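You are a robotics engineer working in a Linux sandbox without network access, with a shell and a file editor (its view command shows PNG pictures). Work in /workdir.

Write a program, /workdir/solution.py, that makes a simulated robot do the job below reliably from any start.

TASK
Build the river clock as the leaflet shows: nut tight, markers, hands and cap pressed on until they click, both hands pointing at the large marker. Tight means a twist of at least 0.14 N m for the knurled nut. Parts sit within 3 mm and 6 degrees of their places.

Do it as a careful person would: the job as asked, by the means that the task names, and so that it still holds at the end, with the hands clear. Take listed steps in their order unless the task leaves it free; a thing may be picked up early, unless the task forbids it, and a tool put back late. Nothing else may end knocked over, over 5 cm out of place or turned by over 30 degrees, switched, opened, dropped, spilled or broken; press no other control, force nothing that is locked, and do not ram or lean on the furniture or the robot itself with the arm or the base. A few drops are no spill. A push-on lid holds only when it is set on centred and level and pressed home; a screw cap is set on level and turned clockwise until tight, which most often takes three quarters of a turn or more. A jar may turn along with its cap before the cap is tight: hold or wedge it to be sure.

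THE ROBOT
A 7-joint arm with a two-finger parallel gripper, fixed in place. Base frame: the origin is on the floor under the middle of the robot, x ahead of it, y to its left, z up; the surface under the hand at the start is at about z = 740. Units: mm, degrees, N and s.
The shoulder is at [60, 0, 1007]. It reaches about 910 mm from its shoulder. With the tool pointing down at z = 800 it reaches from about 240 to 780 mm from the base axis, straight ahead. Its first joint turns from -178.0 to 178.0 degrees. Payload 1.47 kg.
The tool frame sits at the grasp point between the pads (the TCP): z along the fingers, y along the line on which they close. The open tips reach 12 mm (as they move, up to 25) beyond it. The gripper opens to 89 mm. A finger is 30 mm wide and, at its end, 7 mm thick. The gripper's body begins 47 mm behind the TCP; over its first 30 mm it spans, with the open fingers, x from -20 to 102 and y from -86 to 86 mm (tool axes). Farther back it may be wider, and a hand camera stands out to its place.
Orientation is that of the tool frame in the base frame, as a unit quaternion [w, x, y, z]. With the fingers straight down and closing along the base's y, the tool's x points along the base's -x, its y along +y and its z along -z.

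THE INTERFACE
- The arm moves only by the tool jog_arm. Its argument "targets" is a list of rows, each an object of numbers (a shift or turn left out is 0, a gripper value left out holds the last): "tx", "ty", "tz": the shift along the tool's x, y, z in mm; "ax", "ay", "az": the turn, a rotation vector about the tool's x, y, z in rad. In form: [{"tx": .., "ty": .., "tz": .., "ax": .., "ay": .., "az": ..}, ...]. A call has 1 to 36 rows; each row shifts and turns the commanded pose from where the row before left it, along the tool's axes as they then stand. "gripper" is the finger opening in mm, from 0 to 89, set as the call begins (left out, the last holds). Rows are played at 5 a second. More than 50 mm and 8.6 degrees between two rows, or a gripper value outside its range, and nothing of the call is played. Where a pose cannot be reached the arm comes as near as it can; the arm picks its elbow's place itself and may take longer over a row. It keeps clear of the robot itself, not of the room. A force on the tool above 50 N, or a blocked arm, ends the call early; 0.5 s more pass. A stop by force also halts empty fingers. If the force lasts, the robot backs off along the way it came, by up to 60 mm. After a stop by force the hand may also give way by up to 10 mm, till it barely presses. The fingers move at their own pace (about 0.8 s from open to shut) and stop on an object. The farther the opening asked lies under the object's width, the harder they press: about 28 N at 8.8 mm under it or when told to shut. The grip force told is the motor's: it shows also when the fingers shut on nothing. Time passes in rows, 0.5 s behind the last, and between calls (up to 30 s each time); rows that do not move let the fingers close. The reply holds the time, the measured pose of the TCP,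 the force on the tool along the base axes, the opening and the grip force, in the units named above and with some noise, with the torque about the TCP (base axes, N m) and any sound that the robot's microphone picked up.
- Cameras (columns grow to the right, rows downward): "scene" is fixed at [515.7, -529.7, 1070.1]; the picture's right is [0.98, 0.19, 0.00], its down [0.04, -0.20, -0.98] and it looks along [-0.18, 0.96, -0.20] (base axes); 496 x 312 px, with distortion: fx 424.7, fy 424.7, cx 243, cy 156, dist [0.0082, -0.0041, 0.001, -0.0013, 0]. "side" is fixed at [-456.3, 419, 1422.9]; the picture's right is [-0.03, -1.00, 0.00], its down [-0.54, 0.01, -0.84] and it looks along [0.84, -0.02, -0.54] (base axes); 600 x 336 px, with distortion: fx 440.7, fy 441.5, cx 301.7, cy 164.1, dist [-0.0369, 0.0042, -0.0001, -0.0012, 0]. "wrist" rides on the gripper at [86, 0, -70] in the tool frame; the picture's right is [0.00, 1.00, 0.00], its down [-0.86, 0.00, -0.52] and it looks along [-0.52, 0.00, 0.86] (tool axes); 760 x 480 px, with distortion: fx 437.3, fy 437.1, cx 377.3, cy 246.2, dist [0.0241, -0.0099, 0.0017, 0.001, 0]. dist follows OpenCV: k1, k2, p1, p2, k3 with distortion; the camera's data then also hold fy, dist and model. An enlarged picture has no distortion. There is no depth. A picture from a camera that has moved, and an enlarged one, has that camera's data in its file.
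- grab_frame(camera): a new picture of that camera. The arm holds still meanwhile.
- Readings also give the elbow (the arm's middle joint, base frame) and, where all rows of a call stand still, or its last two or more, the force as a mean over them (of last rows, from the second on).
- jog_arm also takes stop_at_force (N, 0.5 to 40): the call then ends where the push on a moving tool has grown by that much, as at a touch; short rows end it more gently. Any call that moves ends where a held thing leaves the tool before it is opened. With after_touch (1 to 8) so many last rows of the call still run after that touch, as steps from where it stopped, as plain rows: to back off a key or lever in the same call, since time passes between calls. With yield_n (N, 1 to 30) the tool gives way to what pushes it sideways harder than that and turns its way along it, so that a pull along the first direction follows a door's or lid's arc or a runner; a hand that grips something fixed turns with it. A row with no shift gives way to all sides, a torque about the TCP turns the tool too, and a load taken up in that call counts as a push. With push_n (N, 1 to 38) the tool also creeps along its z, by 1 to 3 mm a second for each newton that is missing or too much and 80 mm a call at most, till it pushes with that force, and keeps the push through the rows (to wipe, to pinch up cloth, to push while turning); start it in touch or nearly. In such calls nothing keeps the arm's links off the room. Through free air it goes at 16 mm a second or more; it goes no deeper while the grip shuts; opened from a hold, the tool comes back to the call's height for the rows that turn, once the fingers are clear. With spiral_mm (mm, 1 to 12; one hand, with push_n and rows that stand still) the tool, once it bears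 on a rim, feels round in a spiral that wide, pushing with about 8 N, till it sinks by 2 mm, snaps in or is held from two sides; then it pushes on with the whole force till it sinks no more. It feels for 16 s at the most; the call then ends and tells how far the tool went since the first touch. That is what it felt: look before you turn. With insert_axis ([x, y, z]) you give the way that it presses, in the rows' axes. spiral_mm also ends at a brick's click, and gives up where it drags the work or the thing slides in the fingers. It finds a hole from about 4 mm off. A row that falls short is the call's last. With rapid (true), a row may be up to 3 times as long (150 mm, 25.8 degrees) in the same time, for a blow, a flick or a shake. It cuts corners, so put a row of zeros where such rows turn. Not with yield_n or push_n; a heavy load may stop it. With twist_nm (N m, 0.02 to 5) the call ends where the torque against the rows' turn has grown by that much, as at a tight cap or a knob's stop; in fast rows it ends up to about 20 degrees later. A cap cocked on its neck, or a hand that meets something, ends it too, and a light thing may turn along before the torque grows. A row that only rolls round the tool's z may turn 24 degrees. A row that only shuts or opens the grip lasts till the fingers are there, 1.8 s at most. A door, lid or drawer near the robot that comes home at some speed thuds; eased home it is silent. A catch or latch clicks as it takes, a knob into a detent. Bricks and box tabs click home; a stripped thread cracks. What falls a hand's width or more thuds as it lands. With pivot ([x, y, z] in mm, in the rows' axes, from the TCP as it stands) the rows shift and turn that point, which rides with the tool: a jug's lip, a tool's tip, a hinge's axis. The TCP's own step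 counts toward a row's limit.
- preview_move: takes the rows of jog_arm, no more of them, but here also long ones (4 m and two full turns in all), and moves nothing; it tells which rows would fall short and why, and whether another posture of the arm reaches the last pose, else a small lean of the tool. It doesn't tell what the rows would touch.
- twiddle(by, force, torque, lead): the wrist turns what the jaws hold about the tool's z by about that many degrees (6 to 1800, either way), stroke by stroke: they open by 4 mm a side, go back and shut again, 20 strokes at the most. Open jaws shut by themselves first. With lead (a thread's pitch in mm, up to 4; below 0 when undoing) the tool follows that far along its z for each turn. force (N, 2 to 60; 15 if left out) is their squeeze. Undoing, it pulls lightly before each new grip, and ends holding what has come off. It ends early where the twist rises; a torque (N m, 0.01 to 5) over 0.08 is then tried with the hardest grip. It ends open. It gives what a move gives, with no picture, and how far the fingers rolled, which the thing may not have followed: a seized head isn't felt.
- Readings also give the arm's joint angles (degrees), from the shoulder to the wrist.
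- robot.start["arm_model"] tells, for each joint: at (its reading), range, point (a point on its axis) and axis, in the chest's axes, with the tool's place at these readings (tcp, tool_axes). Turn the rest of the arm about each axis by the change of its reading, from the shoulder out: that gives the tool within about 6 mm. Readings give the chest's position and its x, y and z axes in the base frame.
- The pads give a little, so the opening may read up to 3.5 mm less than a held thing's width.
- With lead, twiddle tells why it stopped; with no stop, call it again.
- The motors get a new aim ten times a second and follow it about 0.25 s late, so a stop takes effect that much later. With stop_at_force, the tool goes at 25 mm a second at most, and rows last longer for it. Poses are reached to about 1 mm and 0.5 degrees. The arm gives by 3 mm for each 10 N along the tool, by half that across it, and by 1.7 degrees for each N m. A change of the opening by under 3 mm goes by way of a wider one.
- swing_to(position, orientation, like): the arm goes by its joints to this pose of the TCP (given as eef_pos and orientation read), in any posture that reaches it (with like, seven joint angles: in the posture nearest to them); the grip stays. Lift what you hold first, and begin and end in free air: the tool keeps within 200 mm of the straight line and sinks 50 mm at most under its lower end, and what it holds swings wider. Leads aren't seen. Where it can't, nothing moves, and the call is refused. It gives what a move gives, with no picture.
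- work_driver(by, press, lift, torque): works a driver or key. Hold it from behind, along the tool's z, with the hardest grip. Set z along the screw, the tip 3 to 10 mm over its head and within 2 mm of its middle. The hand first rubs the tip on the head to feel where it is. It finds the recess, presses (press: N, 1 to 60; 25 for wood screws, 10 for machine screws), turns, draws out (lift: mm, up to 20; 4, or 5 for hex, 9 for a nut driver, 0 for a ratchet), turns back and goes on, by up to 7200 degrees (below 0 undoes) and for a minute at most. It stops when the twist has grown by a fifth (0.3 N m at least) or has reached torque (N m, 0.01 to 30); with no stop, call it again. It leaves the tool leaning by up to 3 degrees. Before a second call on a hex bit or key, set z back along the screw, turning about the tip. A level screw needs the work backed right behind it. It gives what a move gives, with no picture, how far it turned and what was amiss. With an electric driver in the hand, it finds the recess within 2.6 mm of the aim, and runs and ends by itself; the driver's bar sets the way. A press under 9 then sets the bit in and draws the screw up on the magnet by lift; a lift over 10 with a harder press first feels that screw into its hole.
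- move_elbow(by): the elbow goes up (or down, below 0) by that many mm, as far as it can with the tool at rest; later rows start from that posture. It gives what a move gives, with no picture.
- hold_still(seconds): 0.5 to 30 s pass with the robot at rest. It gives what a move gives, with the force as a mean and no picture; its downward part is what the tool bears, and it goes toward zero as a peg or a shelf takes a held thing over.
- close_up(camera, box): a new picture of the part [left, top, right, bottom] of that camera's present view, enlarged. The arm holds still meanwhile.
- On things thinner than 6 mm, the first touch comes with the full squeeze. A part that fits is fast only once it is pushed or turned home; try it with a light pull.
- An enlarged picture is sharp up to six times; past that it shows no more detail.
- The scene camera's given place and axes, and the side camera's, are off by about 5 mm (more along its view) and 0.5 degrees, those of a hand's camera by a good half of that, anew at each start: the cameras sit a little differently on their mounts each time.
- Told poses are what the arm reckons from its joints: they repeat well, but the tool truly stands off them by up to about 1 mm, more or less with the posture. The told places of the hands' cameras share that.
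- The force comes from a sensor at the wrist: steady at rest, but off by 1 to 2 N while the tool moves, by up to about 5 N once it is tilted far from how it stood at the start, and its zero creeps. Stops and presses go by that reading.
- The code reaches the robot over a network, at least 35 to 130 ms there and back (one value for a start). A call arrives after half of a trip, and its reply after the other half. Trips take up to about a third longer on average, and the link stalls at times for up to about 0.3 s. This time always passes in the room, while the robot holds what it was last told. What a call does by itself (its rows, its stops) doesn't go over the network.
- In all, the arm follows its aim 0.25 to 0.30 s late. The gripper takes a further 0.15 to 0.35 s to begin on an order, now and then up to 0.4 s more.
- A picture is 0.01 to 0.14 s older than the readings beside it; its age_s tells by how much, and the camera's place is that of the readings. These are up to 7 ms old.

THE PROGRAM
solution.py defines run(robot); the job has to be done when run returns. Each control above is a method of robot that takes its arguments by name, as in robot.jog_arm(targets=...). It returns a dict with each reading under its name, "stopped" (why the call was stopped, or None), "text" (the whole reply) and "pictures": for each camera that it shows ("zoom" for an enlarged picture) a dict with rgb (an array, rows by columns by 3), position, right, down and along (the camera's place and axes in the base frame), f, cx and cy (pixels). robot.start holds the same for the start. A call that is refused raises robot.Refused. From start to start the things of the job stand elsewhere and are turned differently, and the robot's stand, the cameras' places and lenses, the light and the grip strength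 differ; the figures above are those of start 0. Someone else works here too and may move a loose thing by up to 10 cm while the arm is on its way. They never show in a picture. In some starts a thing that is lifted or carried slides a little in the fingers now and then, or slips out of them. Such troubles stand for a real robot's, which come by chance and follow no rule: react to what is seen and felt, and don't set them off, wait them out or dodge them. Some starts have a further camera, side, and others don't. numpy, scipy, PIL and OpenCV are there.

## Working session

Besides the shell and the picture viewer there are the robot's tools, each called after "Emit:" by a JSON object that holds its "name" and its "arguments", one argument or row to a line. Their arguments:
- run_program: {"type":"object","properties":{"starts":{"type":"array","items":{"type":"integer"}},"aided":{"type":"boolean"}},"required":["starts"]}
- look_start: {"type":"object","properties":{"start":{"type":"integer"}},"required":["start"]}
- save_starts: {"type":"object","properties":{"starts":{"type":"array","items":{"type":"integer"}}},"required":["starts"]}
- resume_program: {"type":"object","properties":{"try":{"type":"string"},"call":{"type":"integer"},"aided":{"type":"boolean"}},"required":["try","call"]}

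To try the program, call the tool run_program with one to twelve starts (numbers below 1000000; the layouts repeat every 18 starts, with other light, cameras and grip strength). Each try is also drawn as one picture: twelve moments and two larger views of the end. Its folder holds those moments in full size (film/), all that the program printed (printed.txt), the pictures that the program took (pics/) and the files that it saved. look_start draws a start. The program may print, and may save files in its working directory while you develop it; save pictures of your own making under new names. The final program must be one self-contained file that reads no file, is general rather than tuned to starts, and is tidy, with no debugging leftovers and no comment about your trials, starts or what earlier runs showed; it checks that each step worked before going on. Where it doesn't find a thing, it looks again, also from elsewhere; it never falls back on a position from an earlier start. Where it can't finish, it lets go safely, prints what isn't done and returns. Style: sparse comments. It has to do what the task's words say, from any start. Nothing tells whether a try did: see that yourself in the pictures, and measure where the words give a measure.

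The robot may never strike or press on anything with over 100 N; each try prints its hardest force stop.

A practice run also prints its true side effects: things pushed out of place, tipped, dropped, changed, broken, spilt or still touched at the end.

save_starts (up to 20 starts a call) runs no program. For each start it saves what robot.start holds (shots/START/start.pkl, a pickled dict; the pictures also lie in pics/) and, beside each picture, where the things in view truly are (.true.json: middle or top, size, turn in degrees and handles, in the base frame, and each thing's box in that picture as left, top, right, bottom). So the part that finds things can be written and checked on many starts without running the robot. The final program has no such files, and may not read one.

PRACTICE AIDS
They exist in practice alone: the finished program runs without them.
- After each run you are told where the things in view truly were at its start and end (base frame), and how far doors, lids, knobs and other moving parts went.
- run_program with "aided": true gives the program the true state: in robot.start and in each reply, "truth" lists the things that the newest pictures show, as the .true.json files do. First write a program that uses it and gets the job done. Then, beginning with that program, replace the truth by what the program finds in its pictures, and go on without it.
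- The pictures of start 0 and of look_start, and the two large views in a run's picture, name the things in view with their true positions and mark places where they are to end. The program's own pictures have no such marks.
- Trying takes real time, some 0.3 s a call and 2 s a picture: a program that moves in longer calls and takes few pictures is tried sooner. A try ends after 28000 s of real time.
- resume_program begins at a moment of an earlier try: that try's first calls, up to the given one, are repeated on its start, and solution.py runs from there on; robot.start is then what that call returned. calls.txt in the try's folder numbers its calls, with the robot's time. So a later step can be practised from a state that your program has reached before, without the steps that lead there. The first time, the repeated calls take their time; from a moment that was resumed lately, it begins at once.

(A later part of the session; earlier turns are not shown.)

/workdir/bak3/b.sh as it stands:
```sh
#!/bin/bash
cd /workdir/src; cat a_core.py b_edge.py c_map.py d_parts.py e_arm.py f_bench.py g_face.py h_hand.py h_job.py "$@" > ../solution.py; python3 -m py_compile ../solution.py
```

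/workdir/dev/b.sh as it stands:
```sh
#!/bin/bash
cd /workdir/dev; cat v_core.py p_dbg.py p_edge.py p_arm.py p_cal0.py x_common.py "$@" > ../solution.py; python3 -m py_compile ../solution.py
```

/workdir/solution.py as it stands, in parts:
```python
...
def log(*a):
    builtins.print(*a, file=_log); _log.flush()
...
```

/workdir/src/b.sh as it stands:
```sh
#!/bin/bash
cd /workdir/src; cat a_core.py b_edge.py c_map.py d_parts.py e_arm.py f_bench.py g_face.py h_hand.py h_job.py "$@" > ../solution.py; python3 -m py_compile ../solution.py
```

```bash
cd /workdir/src; cat d_parts.py; cat z_drop.py; cat z_dbg.py; cat lab.py show.py
```

```text
DOTS = np.array([62 * heading(a) for a in (30, 60, 120, 150, 210, 240, 300, 330)])
REST_TURN = -12
CORNERS = ((1, 1), (-1, 1), (-1, -1), (1, -1))


def river(x, y):
    return (np.hypot(x, y) < 82) & (np.abs(y - 24.5 * np.sin(x / 39)) < 14)


def hand_pattern(tip):
    def body(x, y, grown=0):
        return band(0, 7 + grown)(x, y) | box(0, tip - 5 + 2 * grown, -3 - grown, 3 + grown)(x, y)
    return Pattern(tip + 14, 360, [(pale, band(3.5, 7), .45), (pale, box(8, tip - 12, -3, 3), .3),
                                   (pale, box(tip - 16, tip - 6, -2, 2), .25), (pale, lambda x, y: body(x, y, 8) & ~body(x, y, 4), -1.2),
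                                   (pale, box(tip + 1, tip + 9, -2, 2), -.3), (brass, body, -.5)])


PATTERNS = {
    'jig': Pattern(150, 360, [(red, box(-38, 38, -88, -75), .4), (pale, box(-98, 98, -70, 98), .4),
                              (bench, rim(-100, 100, -95, 100, 2, 10), .2)]),
    'leaflet': Pattern(252, 360, [(white, box(-208, 208, 1, 9), .45), (bench, box(-208, 208, -11, -2), .25),
                                  (bench, lambda x, y: box(213, 250, -4, 5)(np.abs(x), y), .15),
                                  (white, lambda x, y: box(170, 208, 1, 9)(np.abs(x), y), .15)]),
    'face': Pattern(100, 360, [(blue, river, .5), (walnut, lambda x, y: (np.hypot(x, y) < 82) & (y > -72) & (np.abs(y) > 42), .5),
                               (walnut, lambda x, y: (np.hypot(x, y) < 96) & ((np.hypot(x, y) > 87) | (y < -76)), -.4)]),
    'dots': Pattern(72, 360, [(light, band(0, 2, DOTS), 1), (light, band(3.5, 6, DOTS), -1)]),
    'twelve': Pattern(86, 360, [(light, band(4.4, 5.5, [(0, 62)]), -1), (light, band(7, 9, [(0, 62)]), 1),
                                (walnut, box(-18, 18, 76, 82), 1)]),
    'block': Pattern(115, 180, [(pale, box(-99, 99, -21, 21), 1), (pale, rim(-100, 100, -22, 22, 2, 10), -1.5)]),
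    'dark': Pattern(62, 1, [(dark, band(0, 8), .4), (dark, band(8, 24), .4), (wooden, band(45, 62), .2)]),
    'movement': Pattern(62, 90, [(black, box(-27, 27, -27, 27), .6), (wooden, rim(-28, 28, -28, 28, 1, 7), .2),
                                 (wooden, rim(-28, 28, -28, 28, 8, 8), .2)]),
    'washer': Pattern(20, 1, [(grey, band(7.5, 11.5), 1), (grey, band(0, 3.5), -.4), (grey, band(15, 20), -.5),
                              (wooden, band(15, 20), .2)]),
    'hub': Pattern(16, 1, [(pale, band(3.5, 6.5), 1), (pale, band(11, 15), -1.3), (brass, band(0, 7), -.5)]),
    'hour hand': hand_pattern(38),
    'minute hand': hand_pattern(51),
}

SHAFT = [(5, 33, 43.5), (3, 45, 54), (2, 54, 63), (1.1, 63, 68)]
STACK = [(12.5, 32, 34), (11, 34, 43), (8, 45.7, 53.7), (7, 54.7, 62.7)]


def movement_edges(eye):
    """The shaft and the case's silhouette."""
    sides = [placed(line((28, -23, 0), (28, 23, 0), 1.), UP * z, rot_z(a)) for a in (0, 90, 180, 270)
             for z, facing in ((.7, eye[2] < 0), (17., eye[2] > 18)) if (eye @ heading(a) > 28) != facing]
    return turned(SHAFT, sides, .5)(eye)


def jig_edges(_):
    bracket = [(13.7, 29.7), (13.7, 37.7), (37.7, 37.7), (37.7, 13.7), (29.7, 13.7)]
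    return np.vstack([chain([(a * x, b * y) for x, y in bracket], 6, 1.5) for a, b in CORNERS]
                     + [ring(7, 17.5, 1.5, (50 * a, 50 * b)) for a, b in CORNERS])


# tips: how far above the part's foot the finger tips take it; lumps: convex pieces that make up its body.
Shape = namedtuple('Shape', 'width height tips edges lumps')


def drums(sections):
    return [np.vstack([ring(radius, z, 1.5)[:, :3] for z in (low, high)]) for radius, low, high in sections]


def round_shape(height, tips, sections, *extra):
    return Shape(2 * max(s[0] for s in sections), height, tips, turned(sections, extra), drums([*sections, (1, 0, height)]))


def hand_shape(radius, bore, root, shoulder, tip):
    hub, blade = [(radius, 0, 7.9)], [(radius, root), shoulder, (tip, 0), (shoulder[0], -shoulder[1]), (radius, -root)]
    below, above = (turned(hub, [ring(bore, end), chain(blade, side, 1.)]) for end, side in ((0, 0), (8, 2)))
    return Shape(2 * radius, 8, 3, lambda eye: (above if eye[2] > 1 else below)(eye),
                 drums(hub) + [np.array([(x, y, z) for x, y in blade for z in (0, 2)])])


SHAPES = {
    'movement': Shape(56, 18, 8, movement_edges,
                      drums([(5, 18, 45)] + SHAFT[1:3]) + [np.array(list(product((-27, 27), (-27, 27), (0, 18))))]),
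    'bush': round_shape(20, 3, [(5, 0, 20)]),
    'washer': round_shape(2, -4.5, [(12.5, 0, 2)], ring(5.5, 2)),
    'nut': round_shape(9, 2, [(11, 0, 9)], ring(5.2, 9)),
    'small marker': round_shape(17, 9, [(3.8, .5, 7), (6, 7, 16.1)], ring(5.2, 17)),
    'large marker': round_shape(17, 9, [(5.8, .5, 7), (8, 7, 16.1)], ring(7.2, 17)),
    'cap': round_shape(9, 1.5, [(6, 0, 7.7)], ring(4.85, 9), ring(6, 4.1), ring(1.4, 0)),
    'hour hand': hand_shape(8, 3.3, 4, (26.6, 5), 38),
    'minute hand': hand_shape(7, 2.3, 2.9, (36, 3.4), 51),
}
SHAPES['stud'] = SHAPES['large marker']
STUDS = ('small marker', 'large marker', 'cap')
BRASS = STUDS + ('nut',)
HANDS = ('hour hand', 'minute hand')
# A hand's hub is eight-sided to the touch, and creeps round in the fingers unless it is held by its flats.
HUB_FLATS = np.array([22.5, -22.5, 67.5, -67.5])

# Obstacles are upright prisms: x, y, half length, half width, corner radius, height.
SOLIDS = {
    'jig': [(0, 3, 100, 97.5, 0, 0), (0, -81.5, 40, 6.5, 0, 27)] + [(50 * a, 50 * b, 0, 0, 7, 18) for a, b in CORNERS]
           + [(26 * a, 26 * b, 12, 12, 0, 6) for a, b in CORNERS],
    'leaflet': [(0, 99 + 3.4 * k, 211.5, 100 - 3.4 * k, 0, 13.4 * (k + 1)) for k in range(20)],
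    'block': [(0, 0, 101, 23, 0, 17)],
    'rest': [(-40, 0, 8, 60, 0, 24), (40, 0, 8, 60, 0, 24), (0, 0, 32, 12, 0, 12)],
    'face': [(0, 0, 0, 0, 85, 14)],
    'movement': [(0, 0, 28, 28, 0, 18), (0, 0, 0, 0, 6, 74)],
    'hour hand': [(0, 0, 0, 0, 8, 8), (21, 0, 17, 5, 0, 2)],
    'minute hand': [(0, 0, 0, 0, 7, 8), (27, 0, 24, 4, 0, 2)],
}


class Thing:
    """pos is the middle of the foot; the axes' z runs from foot to top and their x along a hand's blade."""

    def __init__(self, kind, pos, axes=np.eye(3)):
        self.kind, self.pos, self.axes = kind, np.array(pos, float), axes
        self.fitted = False

    @property
    def yaw(self):
        return bearing(self.axes[:, 0])

    @property
    def middle(self):
        return self.pos + self.axes[:, 2] * SHAPES[self.kind].height / 2

    @property
    def standing(self):
        return self.axes[2, 2] > .995

    @property
    def lies(self):
        return abs(self.axes[2, 2]) < .6

    @property
    def leans(self):
        return .6 <= abs(self.axes[2, 2]) <= .995

    @property
    def lumps(self):
        return [self.pos + lump @ self.axes.T for lump in SHAPES[self.kind].lumps]

    @property
    def depth(self):
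        """From the middle down to the lowest point."""
        return self.middle[2] - np.vstack(self.lumps)[:, 2].min()

    @property
    def top(self):
        return np.vstack(self.lumps)[:, 2].max()

    def spot(self, x, y, z=0.):
        return self.pos + self.axes @ [x, y, z]

    def solids(self):
        """Rows of x, y, yaw, half length, half width, corner radius, top."""
        if not self.standing:
            outlines = [(cv2.minAreaRect(lump[:, :2].astype(np.float32)), lump[:, 2].max()) for lump in self.lumps]
            return [(*centre, yaw, size[0] / 2, size[1] / 2, 0, top) for (centre, size, yaw), top in outlines]
        prisms = SOLIDS.get(self.kind) or [(0, 0, 0, 0, SHAPES[self.kind].width / 2, SHAPES[self.kind].height)]
        return [(*self.spot(x, y)[:2], self.yaw, *size, self.pos[2] + top) for x, y, *size, top in prisms]


def rest_of(face):
    return Thing('rest', at_height(face.pos, TABLE), rot_z(face.yaw + REST_TURN))


def gaps(things, points):
    """For each point and solid: the level distance between them, and how far the point lies under the solid's top."""
    x, y, yaw, length, width, radius, top = np.array([s for thing in things for s in thing.solids()]).T
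    c, s = np.cos(np.radians(yaw)), np.sin(np.radians(yaw))
    dx, dy = points[:, :1] - x, points[:, 1:2] - y
    along, across = np.abs(c * dx + s * dy) - length, np.abs(c * dy - s * dx) - width
    distance = np.hypot(np.maximum(along, 0), np.maximum(across, 0)) + np.minimum(np.maximum(along, across), 0) - radius
    return distance, top - points[:, 2:]


def touches(thing, points, margin=10.):
    distance, depth = gaps([thing], points)
    return bool(((distance < margin) & (depth > -margin / 2)).any())


def shell(xs, ys, zs, step):
    points = np.stack(np.meshgrid(*[np.linspace(a, b, 1 + math.ceil((b - a) / step)) for a, b in (xs, ys, zs)]), -1).reshape(-1, 3)
    return points[((points == points.min(0)) | (points == points.max(0))).any(1)]


BODY = np.vstack([shell((-20, 37), (-52, 52), (-150, -48), 21), shell((37, 110), (-45, 45), (-102, -62), 21),
                  shell((-56, -20), (-25, 25), (-124, -87), 25), shell((-45, 45), (-45, 45), (-300, -150), 45)])


def tool_points(width):
    tip = tip_reach(width)
    knuckle = min(52, 86 - width / 2)
    section = [(0, tip), (3.5, tip), (7, tip), (7, tip - 9), (14, tip - 10), (14, tip - 22), (14, tip - 35), (30, tip - 42),
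               (knuckle, -44), (knuckle, -60)]
    return np.vstack([BODY, [(x, side * (width / 2 + y), z) for x in np.linspace(-15, 15, 7) for y, z in section for side in (-1, 1)]])


# Parts are searched for in pictures at a quarter of their size: brass ones by their colour, the others by their edges.

def silhouette(view, lumps, corner, size):
    canvas = np.zeros(size, np.uint8)
    for lump in lumps:
        cv2.fillConvexPoly(canvas, cv2.convexHull(((view.project(lump) - corner) * 4).astype(np.int32)), 255, cv2.LINE_8, 4)
    return canvas / np.float32(255)


def brass_mask(view, place, others=()):
    """1 on brass, -1 off it, and little on the other lumps."""
    logs = np.log(cv2.GaussianBlur(view.rgb, (0, 0), 2)[::4, ::4] + 4)
    yellow = logs @ np.float32([.3, .7, -1])
    mask = ramp(yellow - np.median(yellow), .2, .5)
    reach = 2 * int(2 * view.scale(place)) + 1
    glare = ramp(logs[..., 1] - np.median(logs[..., 1]), .3, .5) * ramp(logs[..., 1], 5.1, 5.3)
    mask = 2 * np.maximum(mask, glare * cv2.dilate(mask, np.ones((reach, reach), np.uint8))) - 1
    return np.minimum(mask, 1 - .85 * silhouette(view, others, 0, mask.shape))


def edge_field(view, place, others=()):
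    """Cosine and sine of twice the edges' direction; 0 where there are none and on the other lumps."""
    down, right = np.gradient(cv2.GaussianBlur(view.tone, (0, 0), 1.2), axis=(0, 1))
    field = ((right + 1j * down) ** 2).sum(2)
    field /= np.abs(field) + .02 ** 2
    parts = [cv2.GaussianBlur(part.astype(np.float32), (0, 0), .8 * view.scale(place))[::4, ::4] for part in (field.real, field.imag)]
    return [part * (1 - silhouette(view, others, 0, part.shape)) for part in parts]


def shift_to_best(views, responses, guess, reach, rises):
    places = np.vstack([grid(guess.middle, reach, reach / 24, guess.middle[2] + rise) for rise in rises])
    score = sum(view.sample(view.project(places) / 4, response) for view, response in zip(views, responses)) / len(views)
    guess.pos = guess.pos + places[np.unravel_index(score.argmax(), score.shape)] - guess.middle
    return float(score.max())


def match_outline(views, masks, guess, reach, rises, least=.5):
    """Shift a part to where its outline covers most brass; gives that area in mm2, or 0 if it is too small a share."""
    lumps, responses, areas = guess.lumps, [], []
    for view, mask in zip(views, masks):
        anchor = view.project(guess.middle)
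        half = int(np.abs(view.project(np.vstack(lumps)) - anchor).max() / 4) + 2
        kernel = silhouette(view, lumps, anchor - 4 * half, (2 * half + 1,) * 2) * np.float32(16 / view.scale(guess.middle) ** 2)
        responses.append(cv2.filter2D(mask, -1, kernel, borderType=cv2.BORDER_CONSTANT))
        areas.append(kernel.sum())
    covered = shift_to_best(views, responses, guess, reach, rises)
    return covered * (covered > least * np.mean(areas))


def match_edges(views, fields, guess, reach, rises):
    """Shift a part to where its edges run along those of the pictures; gives how well they do."""
    responses = []
    for view, field in zip(views, fields):
        edges = placed(SHAPES[guess.kind].edges((view.pos - guess.pos) @ guess.axes), guess.pos, guess.axes)
        pixels = view.project(edges[:, :3])
        along = np.angle((view.project(edges[:, :3] + .2 * edges[:, 3:]) - pixels) @ [1, 1j])
        cells = np.rint((pixels - view.project(guess.middle)) / 4).astype(int)
        half = np.abs(cells).max()
        kernel = np.zeros((2 * half + 1,) * 2, np.complex64)
        np.add.at(kernel, tuple(cells.T[::-1] + half), -np.exp(2j * along) / len(cells))
        responses.append(sum(cv2.filter2D(part, -1, weights.copy(), borderType=cv2.BORDER_CONSTANT)
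                             for part, weights in zip(field, (kernel.real, kernel.imag))))
    return shift_to_best(views, responses, guess, reach, rises)


def blade_turned(views, hand, rises):
    """The hand's axes, turned about its hub to where the pictures show the blade."""
    fields = [edge_field(view, hand.pos) for view in views]
    return max((hand.axes @ rot_z(turn) for turn in range(-90, 91, 2)),
               key=lambda axes: match_edges(views, fields, Thing(hand.kind, hand.pos, axes), 1., rises))


def attitudes(kind):
    """Groups of the ways that such a part may be turned, each with whether it rests like that on a level floor."""
    def turns(tilts, step, spins=(0,)):
        return [rot_z(yaw) @ rot([0, 1, 0], tilt) @ rot_z(spin) for tilt in tilts for yaw in range(0, 360, step) for spin in spins]

    if kind in HANDS:
        return [(turns([0], 5), True), (turns([180], 5), True), (turns([90], 8, (-80, 80)), False), (turns([30, 42], 8), False),
                (turns([20], 45, range(0, 360, 10)), False), (turns([160], 90, range(0, 360, 10)), False)]
    if kind == 'movement':
        return [(turns([0], 360, range(0, 90, 5)), True), (turns([14], 45, range(0, 90, 10)), False),
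                (turns([30], 45, range(0, 90, 10)), False), (turns([90, 106], 10), False)]
    groups = [(turns([0], 360), True), (turns([20, 40], 30), False), (turns([60, 75], 20), False)]
    if kind != 'washer':
        groups.append((turns([90], 15), True))
    if kind in STUDS:
        groups.append((turns([180], 360), True))
    return groups


def resting(kind, axes, place, floor):
    thing = Thing(kind, np.zeros(3), axes)
    thing.pos = at_height(place, floor + thing.depth) - thing.middle
    return thing


def refine(views, thing, at_rest):
    """Fit the part to the edges in the pictures; gives the share of them that is found, or 0 if that is too small."""
    shape = SHAPES[thing.kind]
    wide = min(1, shape.width / 20) if thing.kind in BRASS else 1
    spread = [2, 2, .7, 0, 0, 6 * (thing.lies or thing.kind in HANDS + ('movement',))] if at_rest else [3, 3, 3, 8, 8, 6]
    for reaches in [(4 * wide, 2.5 * wide, 1.2)] * (not at_rest) + [(2.5 * wide, 1.2, .6, .4)]:
        thing.pos, thing.axes, share = fit_edges(views, shape.edges, thing.pos, thing.axes, spread, reaches)
    if thing.standing:
        thing.axes = rot_z(thing.yaw)
    return share * (share > (.48 if thing.kind == 'movement' else .56 if at_rest else .75))


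def identify(views, kinds, place, floors, reach, rises, others):
    """The part near the place, or None. It stands on one of the floors, or lies or leans on the first or as far over it as it rises."""
    brass = kinds[0] in BRASS
    images, matches = [(brass_mask if brass else edge_field)(view, place, others) for view in views], []
    match = partial(match_outline if brass else match_edges, views, images, reach=reach)
    for kind in kinds:
        for group, at_rest in attitudes(kind):
            for floor in floors if group[0][2, 2] == 1 and kind != 'cap' else floors[:1]:
                guesses = [resting(kind, axes, place, floor) for axes in group]
                ranked = sorted(((match(g, rises=[0] if at_rest else rises), g, at_rest) for g in guesses), key=lambda m: -m[0])
                matches += [m for m in ranked[:1 if at_rest or brass else 2] if m[0] > 0]
    matches = sorted(matches, key=lambda m: -m[0] * (1 + .15 * m[2]))[:8]
    best, found = 0, None
    for score, thing, at_rest in matches:
        share = refine(views, thing, at_rest)
        sunk = thing.pos[2] < floors[0] - 4
        merit = share + brass * score / max(m[0] for m in matches) + at_rest * (.07 + .05 * thing.standing + .3 * sunk)
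        if share and merit > best:
            best, found = merit, thing
    return found
import random
_rng = random.Random(); _done = set(); _STEP = ['']
_jog0 = Arm.jog
def _jog(a, poses, *k, **o):
    fr = sys._getframe(1)
    if fr.f_code.co_name == 'go' and fr.f_back.f_code.co_name == 'lower' and _STEP[0] not in _done and len(poses) > 3 and (DROP is None or _STEP[0] in DROP):
        _done.add(_STEP[0])
        _rng.seed(repr(a.pos.round(0)) + SALT)
        n = _rng.randint(1, len(poses) - 1); rows, aim = a.rows(poses, o.get('step', 45.), 8.5); n = _rng.randint(0, len(rows) - 1)
        if n: a.read(a.robot.jog_arm(targets=rows[:n]))
        a.read(a.robot.jog_arm(targets=rows[n:] + [{'tx': 0.}] * 3, gripper=a.width + 12)); a.aim = a.pos, a.axes
        log('* DROPPED', _STEP[0], n, len(rows)); a.grip(0)
        raise Trouble('dropped')
    return _jog0(a, poses, *k, **o)
Arm.jog = _jog
_persist = Job.persist
def _p(b, name, step):
    _STEP[0] = name
    try: _persist(b, name, step); log('* STEP OK', name)
    except Trouble as t:
        log('* STEP FAILED', name, t)
        if name in ('movement', 'face'): raise
        b.get_free()
Job.persist = _p
def _truth(b, r, t):
    for x in TRUTH.get('last') or []:
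        if x['tilt'] > 3 and x['name'] != 'leaflet': log('* tilted', x['name'], x['centre'], x['tilt'], x['foot_top_z'])
after(Bench, 'survey', _truth)
DROP = None; SALT = 'b'
Job.attempts = 4
import builtins, pickle, sys, time as _time
_log = open('log.txt', 'w')
_STD = ('time','eef_pos','orientation','wrist_force','torque','grip_width','grip_force','joint angles','elbow','chest position','chest axes','mean force',"joints allow a turn about the tool's z of")
np.set_printoptions(precision=2, suppress=True, linewidth=200)
JOINTS = True
def log(*a):
    builtins.print(*a, file=_log); _log.flush()
def _f(v, n=1): return ','.join('%.*f' % (n, x) for x in v)
def short(l):
    return l.replace('the force on the tool changed by as much as was asked', 'TOUCH').replace("; the commanded pose now lies on the row's line, as far along as the tool got", '')
_read = Arm.read; CALLS = [-1]
def _traced(a, r):
    _read(a, r); CALLS[0] += 1
    fr = sys._getframe(1); names = []
    while fr and len(names) < 3 and fr.f_code.co_name not in ('run', '<module>'):
        if fr.f_code.co_name not in ('jog', 'move', 'rise', 'wrapped'): names.append(fr.f_code.co_name)
        fr = fr.f_back
    d = (a.pos - a.aim[0]).round(1) if hasattr(a, 'aim') else ''
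    log(' #%d %.0f' % (CALLS[0], r['time']), '<'.join(names[:2]), _f(a.pos), 'y%.1f,%.1f' % tuple(wrap(np.array(yaw_and_lean(a.axes)))), 'd', _f(d), 'F', _f(a.force), 'T', _f(a.torque, 2), 'w', r['grip_width'], round(r['grip_force']),
        *(['j', _f(r['joint angles'], 0)] if JOINTS else []), *[short(l) for l in r['text'].split('\n') if l.split(':')[0] not in _STD])
Arm.read = _traced
TRUTH = {}
class _Spy:
    def __init__(self, robot): self.r = robot; self.start = robot.start; self.Refused = robot.Refused
    def __getattr__(self, name):
        def call(**k):
            r = getattr(self.r, name)(**k)
            if name == 'preview_move': CALLS[0] += 1; log('preview', r['text'][:600].replace('\n', ' | '), list(r))
            if name in ('grab_frame', 'close_up'): CALLS[0] += 1; TRUTH['last'] = r.get('truth', [])
            return r
        return call
_init = Arm.__init__
Arm.__init__ = lambda self, robot: _init(self, _Spy(robot))
def pack(v):
    return dict(pic=dict(rgb=v.rgb.astype(np.uint8), position=v.told[0], right=v.told[1][:, 0], down=v.told[1][:, 1], along=v.told[1][:, 2], f=v.f[0], fy=v.f[1], cx=v.c[0], cy=v.c[1], dist=v.dist), tool=v.tool)
_kept = open('keep.pkl', 'wb')
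def keep(name, bench, views, **more):
    pickle.dump(dict(name=name, views=[pack(v) for v in views], mount=bench.arm.mount, colour=bench.colour, truth=TRUTH.get('last'),
                     things=[(t.kind, t.pos, t.axes, t.fitted) for t in bench.things], **more), _kept); _kept.flush()
def spy(bench, P, half, cam='scene'):
    robot = bench.arm.robot
    v = View(robot.start['pictures'][cam] if cam in robot.start['pictures'] else robot.grab_frame(camera=cam)['pictures'][cam], None, np.zeros(6))
    u = v.project(np.array(P, float)); h = half * v.scale(np.array(P, float)); w = h * v.size[0] / v.size[1]
    return View(robot.close_up(camera=cam, box=[int(max(0, u[0] - w)), int(max(0, u[1] - h)), int(min(v.size[0], u[0] + w)), int(min(v.size[1], u[1] + h))])['pictures']['zoom'], None, np.zeros(6))
def show_things(b):
    for t in b.things: log('   ', t.kind, _f(t.pos), 'yaw %.1f' % t.yaw, '' if t.standing else 'AXIS ' + _f(t.axes[:, 2], 2), 'fitted' * t.fitted)
def after(cls, name, then):
    f = getattr(cls, name)
    def wrapped(self, *a, **k):
        t = _time.process_time(); r = f(self, *a, **k); then(self, r, _time.process_time() - t, *a, **k); return r
    setattr(cls, name, wrapped)
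NAMES = {'face': 'clock face', 'movement': 'clock movement', 'nut': 'knurled nut', 'cap': 'center cap', 'small marker': 'small hour marker', 'large marker': 'large hour marker'}
def true_near(kind, pos):
    T = [t for t in TRUTH.get('last') or [] if t['name'] == NAMES.get(kind, kind)]
    if not T: return ''
    t = min(T, key=lambda t: np.linalg.norm(np.array(t['centre']) - pos))
    p = np.array(t['centre'], float) - {'hour hand': 15, 'minute hand': 22, 'face': 5.5}.get(kind, 0) * heading(t['yaw'] + 90); p[2] = t['foot_top_z'][0]
    return 'TRUE-est %s yaw %s tilt %s' % (_f(p - pos), t['yaw'], t['tilt'])
def _tilt(axes): return math.degrees(math.acos(min(1, abs(axes[2, 2]))))
after(Bench, 'map_parts', lambda b, r, t, s: (log('parts %.1fs' % t), show_things(b), keep('survey', b, s.views)))
after(Bench, 'fit_dots', lambda b, r, t, f, s, **a: (log('* face', r, _f(f.pos, 2), '%.2f' % f.yaw, [len(x[1]) for x in s], true_near('face', f.pos), *(['mount', _f(b.arm.mount, 3)] if a else []))))
after(Handler, 'locate', lambda b, r, t, th, v: (log('* locate', r, th.kind, _f(th.pos), '%.1f' % th.yaw, 'axis', _f(th.axes[:, 2]), true_near(th.kind, th.pos)), keep('locate ' + th.kind, b, v, guess=(th.pos, th.axes))))
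def _hold(b, r, t):
    a, h = b.arm, b.held; pos = a.pos + a.axes @ h.pos
    log('* hold', h.kind, _f(h.pos), 'slide,turn', _f(r), true_near(h.kind, pos))
    keep('hold ' + h.kind, b, LAST[-1:], held=(h.pos, h.axes))
after(Handler, 'sight_hold', _hold)
LAST = []
def _enl(a, r, t, *k): LAST[:] = [r]
after(Arm, 'enlarge', _enl)
_fit_edges = fit_edges; FITS = []
def fit_edges(*a, **k):
    r = _fit_edges(*a, **k); FITS[:] = FITS[-5:] + [r]; return r
def _sight(b, r, t, pinch):
    a = b.arm; axes = a.axes @ pinch.hold[1].T; p = a.pos - axes @ pinch.hold[0]; p0, a0 = pinch.pose(np.zeros(3), np.eye(3))
    log('* held face', pinch.angle, pinch.side, 'offset', _f((p - a.pos) @ a.axes + p0 @ a0), 'yaw %.1f' % bearing(axes[:, 0]), true_near('face', p), 'shaft', _f(r[0] - b.one('movement').pos), 'ray', _f(r[1]))
after(Job, 'sight_held_face', _sight)
after(Job, 'look_at_shaft', lambda b, r, t, *a: log('* shaft', _f(b.one('movement').pos, 2), '%.2f' % FITS[-1].share, true_near('movement', b.one('movement').pos)))
after(Job, 'is_seated', lambda b, r, t, p: log('* seated', r, p.kind, _f(FITS[-1].pos - p.pos), 'yaw-90 %.1f face %.1f' % (p.yaw - 90, b.one('face').yaw), '%.2f' % FITS[-1].share, true_near(p.kind, p.pos)))
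after(Job, 'washer_is_on', lambda b, r, t: log('* washer on', r, '%.2f' % FITS[-1].share))
after(Job, 'nut_height', lambda b, r, t: log('* nut height', r))
after(Job, 'tighten', lambda b, r, t, y: log('* twist %.3f' % r))
after(Handler, 'take', lambda b, r, t, th, g: log('* took', th.kind, _f(g.pos), 'yaw %.0f lean %d w %.0f/%.0f' % g[1:5]))
after(Job, 'rank_pinches', lambda b, r, t: log('* pinches %.1fs' % t, [(p.angle, p.side) for p, _ in r[:8]]))
after(Handler, 'lower', lambda b, r, t, *a, **k: log('* lowered %.1f' % r, b.arm.sounds))
after(Job, 'prepare', lambda b, r, t: log('* jig', _f(b.one('jig').pos, 2), '%.2f' % b.one('jig').yaw))
def print(*a): log("!!", *a)
_close_ups = Bench.close_ups
def _cu(b, *a):
    v = _close_ups(b, *a); name = sys._getframe(1).f_code.co_name
    if name != 'look_closely': keep(name, b, v)
    return v
Bench.close_ups = _cu
import time, pickle, glob, sys
for f in ('a_core','b_edge','c_map','d_parts','e_arm','f_bench','g_face','h_hand','h_job'):
    if glob.glob('/workdir/src/%s.py'%f): exec(compile(open('/workdir/src/%s.py'%f).read(),f,'exec'))
sys.path.append('/workdir/dev')
from data import survey as old_survey, truth as old_truth
from viz import tile
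np.set_printoptions(precision=1,suppress=True,linewidth=200)
def sviews(s,keys=('s0','s1','s2')):
    S=old_survey(s)
    return [View(S[k],(np.array(S[k]['tcp']),np.array(S[k]['R']),88.7),np.zeros(6)) for k in keys]
def start(s): return pickle.load(open(f'/workdir/shots/{s}/start.pkl','rb'))
def foot(t):
    p=np.array(t['centre'],float); p[2]=t['foot_top_z'][0]
    return p-{'hour hand':15,'minute hand':22,'clock face':5.5}.get(t['name'],0)*heading(t['yaw']+90)
def rundir(r):
    g=sorted(glob.glob('/workdir/runs/*' if r is None else '/workdir/runs/%s'%r)); return g[-1]
def kept(r=None):
    f=open(rundir(r)+'/keep.pkl','rb'); out=[]
    while True:
        try: k=pickle.load(f)
        except Exception: return out
        out.append(k)
def views_of(k): return [View(v['pic'],v['tool'],k['mount'] if v['tool'] is not None else np.zeros(6)) for v in k['views']]
def small(rgb,w,text='',gamma=.7):
    im=(255*(np.asarray(rgb)[...,::-1]/255.)**gamma).astype(np.uint8)
    im=cv2.resize(im,(w,int(w*im.shape[0]/im.shape[1])),interpolation=cv2.INTER_AREA); cv2.putText(im,text,(4,14),0,.5,(0,255,255),1); return im
def drawn(v,edges,colour=(0,255,0)):
    im=v.rgb.astype(np.uint8).copy()
    for u in v.project(edges[:,:3]): cv2.circle(im,(int(u[0]*8),int(u[1]*8)),12,colour,-1,cv2.LINE_AA,3)
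    return im
def bench_of(k,s=0):
    b=(Job if 'Job' in globals() else Bench).__new__(Job if 'Job' in globals() else Bench); b.things=[]; b.colour=k['colour']; b.held=None; b.surveys=1
    for kind,p,a,f in k['things']: t=Thing(kind,p,a); t.fitted=f; b.things.append(t)
    return b
import json
def pic_view(run,n,width=6,mount=np.zeros(6)):
    f=sorted(glob.glob(rundir(run)+'/pics/%s*.png'%n))[-1]; p=json.load(open(f[:-4]+'.json')); p['rgb']=cv2.imread(f)[...,::-1]
    v=View(p,None,mount); axes=v.told[1]@np.array([[0,1,0],[-.856,0,-.517],[-.517,0,.856]])
    v.tool=(v.told[0]-axes@[86,0,-70],axes,width); return v
from lab import *
a=sys.argv[1:]; o=dict(cols=3,w=520,run=None,gamma=.7)
while a and '=' in a[0]:
    k,v=a.pop(0).split('='); o[k]=v if k=='run' else eval(v)
K=kept(o['run']); ims=[]
for n in a:
    if n[0].isdigit(): ims.append(small(cv2.imread(sorted(glob.glob(rundir(o['run'])+'/pics/%s*.png'%n))[-1])[...,::-1],o['w'],n,o['gamma']))
    else:
        name,_,idx=n.partition(':'); ks=[k for k in K if k['name'].startswith(name)]
        for k in (ks if not idx else [ks[int(idx)]]): ims+=[small(v['pic']['rgb'],o['w'],k['name'],o['gamma']) for v in k['views']]
cv2.imwrite('/workdir/m1.png',tile(ims,o['cols']))
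```

```bash
cd /workdir/src; cat c_map.py; cat a_core.py | sed -n 1,95p
```

```text
def tip_reach(width):
    return math.sqrt(55. ** 2 - (width / 2 - 9) ** 2) - 30.


def clear_of_fingers(view):
    mask = np.ones(view.rgb.shape[:2], np.uint8)
    pos, axes, width = view.tool
    for side in (-1, 1):
        for thickness, start in ((8, 1), (15, -10), (22, -36)):
            corners = np.array([(x, side * (width / 2 + y), tip_reach(width) + z)
                                for x in (-15.5, 15.5) for y in (-1, thickness) for z in (start, -60)])
            cv2.fillConvexPoly(mask, cv2.convexHull(view.project(pos + corners @ axes.T).astype(np.int32)), 0)
    return cv2.erode(mask, np.ones((7, 7), np.uint8)).astype(np.float32)


def bench_colour(view):
    """Logarithm of the commonest warm colour in the picture."""
    logs = np.log(cv2.GaussianBlur(view.rgb, (0, 0), 1.5)[::4, ::4].reshape(-1, 3) + 4)
    logs = logs[logs[:, 0] - logs[:, 2] >= min(.3, np.percentile(logs[:, 0] - logs[:, 2], 90))]
    colour = np.median(logs, 0)
    for _ in range(4):
        off = logs - colour
        off = np.abs(off - .7 * off.mean(1, keepdims=True)).max(1)
        colour = np.median(logs[off <= max(.09, off.min())], 0)
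    if colour[0] > math.log(252):
        colour[0] = max(colour[0], colour[1] + .28)
    return colour


def tints(view, colour):
    """Brightness, green over red and blue over green against the bench, and what is burnt out."""
    rgb = cv2.GaussianBlur(view.rgb, (0, 0), .8)
    (r, g, b), burnt = np.moveaxis(np.log(rgb + 4) - colour.astype(np.float32), 2, 0), ramp(rgb, 244, 252)
    # A burnt-out channel is taken to be as strong as it would be on wood.
    g = g + burnt[..., 1] * np.maximum(b - .07 - g, 0)
    r = r + burnt[..., 0] * np.maximum(g - .11 * ramp(g, .15, .35) - r, 0)
    return np.dstack([(r + g + b) / 3, g - r, b - g, burnt[..., 2]])


def light(t):
    return t[..., 0]


def bench(t):
    return ramp(np.hypot(t[..., 1], .6 * t[..., 2]), .08, .04)


def pale(t):
    return ramp(t[..., 1], .025, .06) * ramp(t[..., 2], .3, .2) * ramp(t[..., 0], .03, .22)


def walnut(t):
    return ramp(t[..., 2] - t[..., 1], .08, .13) * ramp(t[..., 1], .15, .08)


def grey(t):
    return ramp(t[..., 1], .1, .18) * ramp(t[..., 2], .1, .22) * ramp(t[..., 2], .75, .55)


def black(t):
    return grey(t) * ramp(t[..., 0], .25, .05)


def dark(t):
    return np.maximum(black(t), ramp(t[..., 0], -.3, -.6))


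def white(t):
    return np.max([grey(t) * ramp(t[..., 0], 0., .25), ramp(t[..., 0], .55, .7), t[..., 3]], 0)


def red(t):
    return ramp(t[..., 1], -.14, -.25)


def blue(t):
    return ramp(t[..., 1] + t[..., 2], .8, 1.05) * ramp(t[..., 1], .35, .55)


def brass(t):
    return ramp(t[..., 2], -.1, -.3)


def shiny(t):
    return np.maximum(brass(t), ramp(t[..., 1], .14, .22) * ramp(t[..., 0], .2, .4))


def wooden(t):
    return np.maximum(bench(t), pale(t)) * (1 - shiny(t))


def box(x0, x1, y0, y1):
    return lambda x, y: (x >= x0) & (x <= x1) & (y >= y0) & (y <= y1)


def band(inner, outer, centres=((0., 0.),)):
    return lambda x, y: np.any([np.abs(np.hypot(x - c[0], y - c[1]) - (inner + outer) / 2) <= (outer - inner) / 2 for c in centres], 0)


def rim(x0, x1, y0, y1, gap, width):
    return lambda x, y: (box(x0 - gap - width, x1 + gap + width, y0 - gap - width, y1 + gap + width)(x, y)
                         & ~box(x0 - gap, x1 + gap, y0 - gap, y1 + gap)(x, y))


def grid(centre, half, step, z):
    x, y = np.meshgrid(*[np.arange(-half, half + step / 2, step)] * 2)
    return np.dstack([x + centre[0], y + centre[1], np.full_like(x, z, float)])


Pattern = namedtuple('Pattern', 'size period terms')


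class Survey:
    """Pictures of the bench, laid onto level planes to search them for patterns of (colour, region, weight) terms."""

    def __init__(self, views, colour=None):
        self.views = views
        self.tints = [tints(v, bench_colour(v) if colour is None else colour) for v in views]
        self.clear = [clear_of_fingers(v) for v in views]

    def shares(self, colours, points):
        """How much of each colour the points show, trusting steep views most."""
        total, sums = 1e-9, [0] * len(colours)
        for view, tint, clear in zip(self.views, self.tints, self.clear):
            pixels = view.project(points)
            weight = (view.sample(pixels, clear) > .99) * view.inside(pixels, 1) * unit(view.pos - points)[..., 2] ** 6
            sample = view.sample(pixels, tint)
            total, sums = total + weight, [s + colour(sample) * weight for s, colour in zip(sums, colours)]
        return [(s / total).astype(np.float32) for s in sums]

    def bench_top(self, points):
        """Which points of a grid lie within the outline of the largest wooden area."""
        areas = ndimage.label(ndimage.minimum_filter(self.shares([wooden], points)[0] > .4, 3))[0]
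        cells = np.argwhere(areas == np.bincount(areas[areas > 0], minlength=1).argmax())[:, ::-1].astype(np.int32)
        return cv2.fillConvexPoly(np.zeros(areas.shape, np.uint8), cv2.convexHull(cells), 1) > 0

    def scores(self, pattern, points, yaws):
        step = points[0, 1, 0] - points[0, 0, 0]
        colours = list(dict.fromkeys(term[0] for term in pattern.terms))
        shares = self.shares(colours, points)
        x, y = np.meshgrid(*[np.arange(-round(pattern.size / step), round(pattern.size / step) + 1) * step] * 2)
        best, turn = np.full(points.shape[:2], -9.), np.zeros(points.shape[:2])
        for yaw in yaws:
            c, s, _ = heading(yaw)
            score = 0
            for share, colour in zip(shares, colours):
                masks = [(region(c * x + s * y, c * y - s * x), weight) for kind, region, weight in pattern.terms if kind is colour]
                kernel = sum(mask * weight / max(mask.sum(), 1) for mask, weight in masks).astype(np.float32)
                score = score + cv2.filter2D(share, -1, kernel, borderType=cv2.BORDER_CONSTANT)
            best, turn = np.maximum(best, score), np.where(score > best, yaw, turn)
        return best, turn

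    def near(self, pattern, centre, reach, step, yaws):
        """Score, place and yaw of the best match within reach of centre."""
        points = grid(centre, pattern.size + reach, step, centre[2])
        score, yaw = self.scores(pattern, points, yaws)
        at = np.unravel_index(np.argmax(np.where(apart(points, centre) <= reach, score, -9)), score.shape)
        return float(score[at]), points[at], float(yaw[at])

    def find(self, pattern, centre, reach, step):
        turn = min(pattern.period, math.degrees(1.5 * step / pattern.size))
        _, pos, yaw = self.near(pattern, centre, reach, step, np.arange(0, pattern.period, turn))
        return self.near(pattern, pos, 2.5 * step, step / 3, yaw + turn * np.linspace(-1, 1, 9))

    def peaks(self, pattern, points, allowed, least, spacing, most):
        """Scores and places of a round pattern, best first."""
        score, found = np.where(allowed, self.scores(pattern, points, [0])[0], -9), []
        while score.max() > least and len(found) < most:
            found.append((score.max(), points[np.unravel_index(score.argmax(), score.shape)]))
            score[apart(points, found[-1][1]) < spacing] = -9
        return found
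"""Builds the river clock: movement, face, washer, nut, markers, hour hand, minute hand, cap."""
import math
from collections import namedtuple
from functools import partial
from itertools import islice, product

import cv2
import numpy as np
from scipy import ndimage
from scipy.optimize import least_squares
from scipy.spatial.transform import Rotation

UP = np.array([0., 0., 1.])
TABLE = 740.


class Trouble(Exception):
    pass


def rot(axis, deg):
    return Rotation.from_rotvec(np.asarray(axis, float) * math.radians(deg)).as_matrix()


def rot_z(deg):
    return rot(UP, deg)


def heading(deg):
    return np.array([math.cos(math.radians(deg)), math.sin(math.radians(deg)), 0.])


def bearing(v):
    return math.degrees(math.atan2(v[1], v[0]))


def wrap(deg, period=360.):
    return (deg + period / 2) % period - period / 2


def unit(v):
    return v / np.linalg.norm(v, axis=-1, keepdims=True)


def apart(a, b):
    return np.linalg.norm((a - b)[..., :2], axis=-1)


def at_height(point, z):
    return np.array([point[0], point[1], z], float)


def ramp(values, low, high):
    return np.clip((values - low) / (high - low), 0, 1)


class View:
    """A picture with its camera; mount is the correction of the camera's place (mm) and turn (degrees)."""

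    def __init__(self, pic, tool, mount):
        self.rgb = np.ascontiguousarray(pic['rgb'], np.float32)
        self.tone = cv2.GaussianBlur(np.log(self.rgb + 20), (0, 0), .8)
        self.told = (np.array(pic['position'], float),
                     Rotation.from_matrix(np.array([pic['right'], pic['down'], pic['along']], float).T).as_matrix())
        self.f = np.array([pic['f'], pic.get('fy', pic['f'])], float)
        self.c = np.array([pic['cx'], pic['cy']], float)
        self.dist = np.array(pic.get('dist', [0] * 5), float)
        self.size = np.array(self.rgb.shape[1::-1])
        self.tool = tool
        self.correct(mount)

    def correct(self, mount):
        pos, axes = self.told
        self.pos = pos + axes @ mount[:3]
        self.axes = axes @ rot(mount[3:], 1)

    def project(self, points):
        q = (np.asarray(points) - self.pos) @ self.axes
        depth = np.maximum(q[..., 2], 1.)
        x, y = np.clip(q[..., 0] / depth, -1.6, 1.6), np.clip(q[..., 1] / depth, -1.6, 1.6)
        k1, k2, p1, p2, k3 = self.dist
        r2 = x * x + y * y
        gain = 1 + r2 * (k1 + r2 * (k2 + r2 * k3))
        return self.c + self.f * np.stack([x * gain + 2 * p1 * x * y + p2 * (r2 + 2 * x * x),
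                                           y * gain + 2 * p2 * x * y + p1 * (r2 + 2 * y * y)], -1)

    def scale(self, point):
        return self.f[0] / max((point - self.pos) @ self.axes[:, 2], 1.)

    def inside(self, pixels, margin=0.):
        return np.all((pixels >= margin) & (pixels <= self.size - 1 - margin), axis=-1)

    def sample(self, pixels, image):
        pixels = np.asarray(pixels, np.float32)
        return cv2.remap(image, pixels[..., 0], pixels[..., 1], cv2.INTER_LINEAR, borderMode=cv2.BORDER_REPLICATE)
```

```bash
cd /workdir/src; ./b.sh; wc -l ../solution.py; grep -c "log(" ../solution.py; cat ../rep.sh
```

```text
2019 ../solution.py
5
#!/bin/bash
cd /workdir; n=$(ls runs | tail -1 | cut -c1-3); date
for d in runs/${n}_*; do echo "${d#runs/}: $(grep "^!!\|^\* twist\|locate False\|seated False" $d/log.txt 2>/dev/null | sed 's/the arm stopped on its way: stopped in row [0-9]*: //; s/; the commanded.*//; s/^\* //; s/\(locate False [a-z ]*\).*/\1/' | cut -c1-110 | tr '\n' '|') $(cat $d/printed.txt | tr '\n' '|' | cut -c1-600)"; done
```

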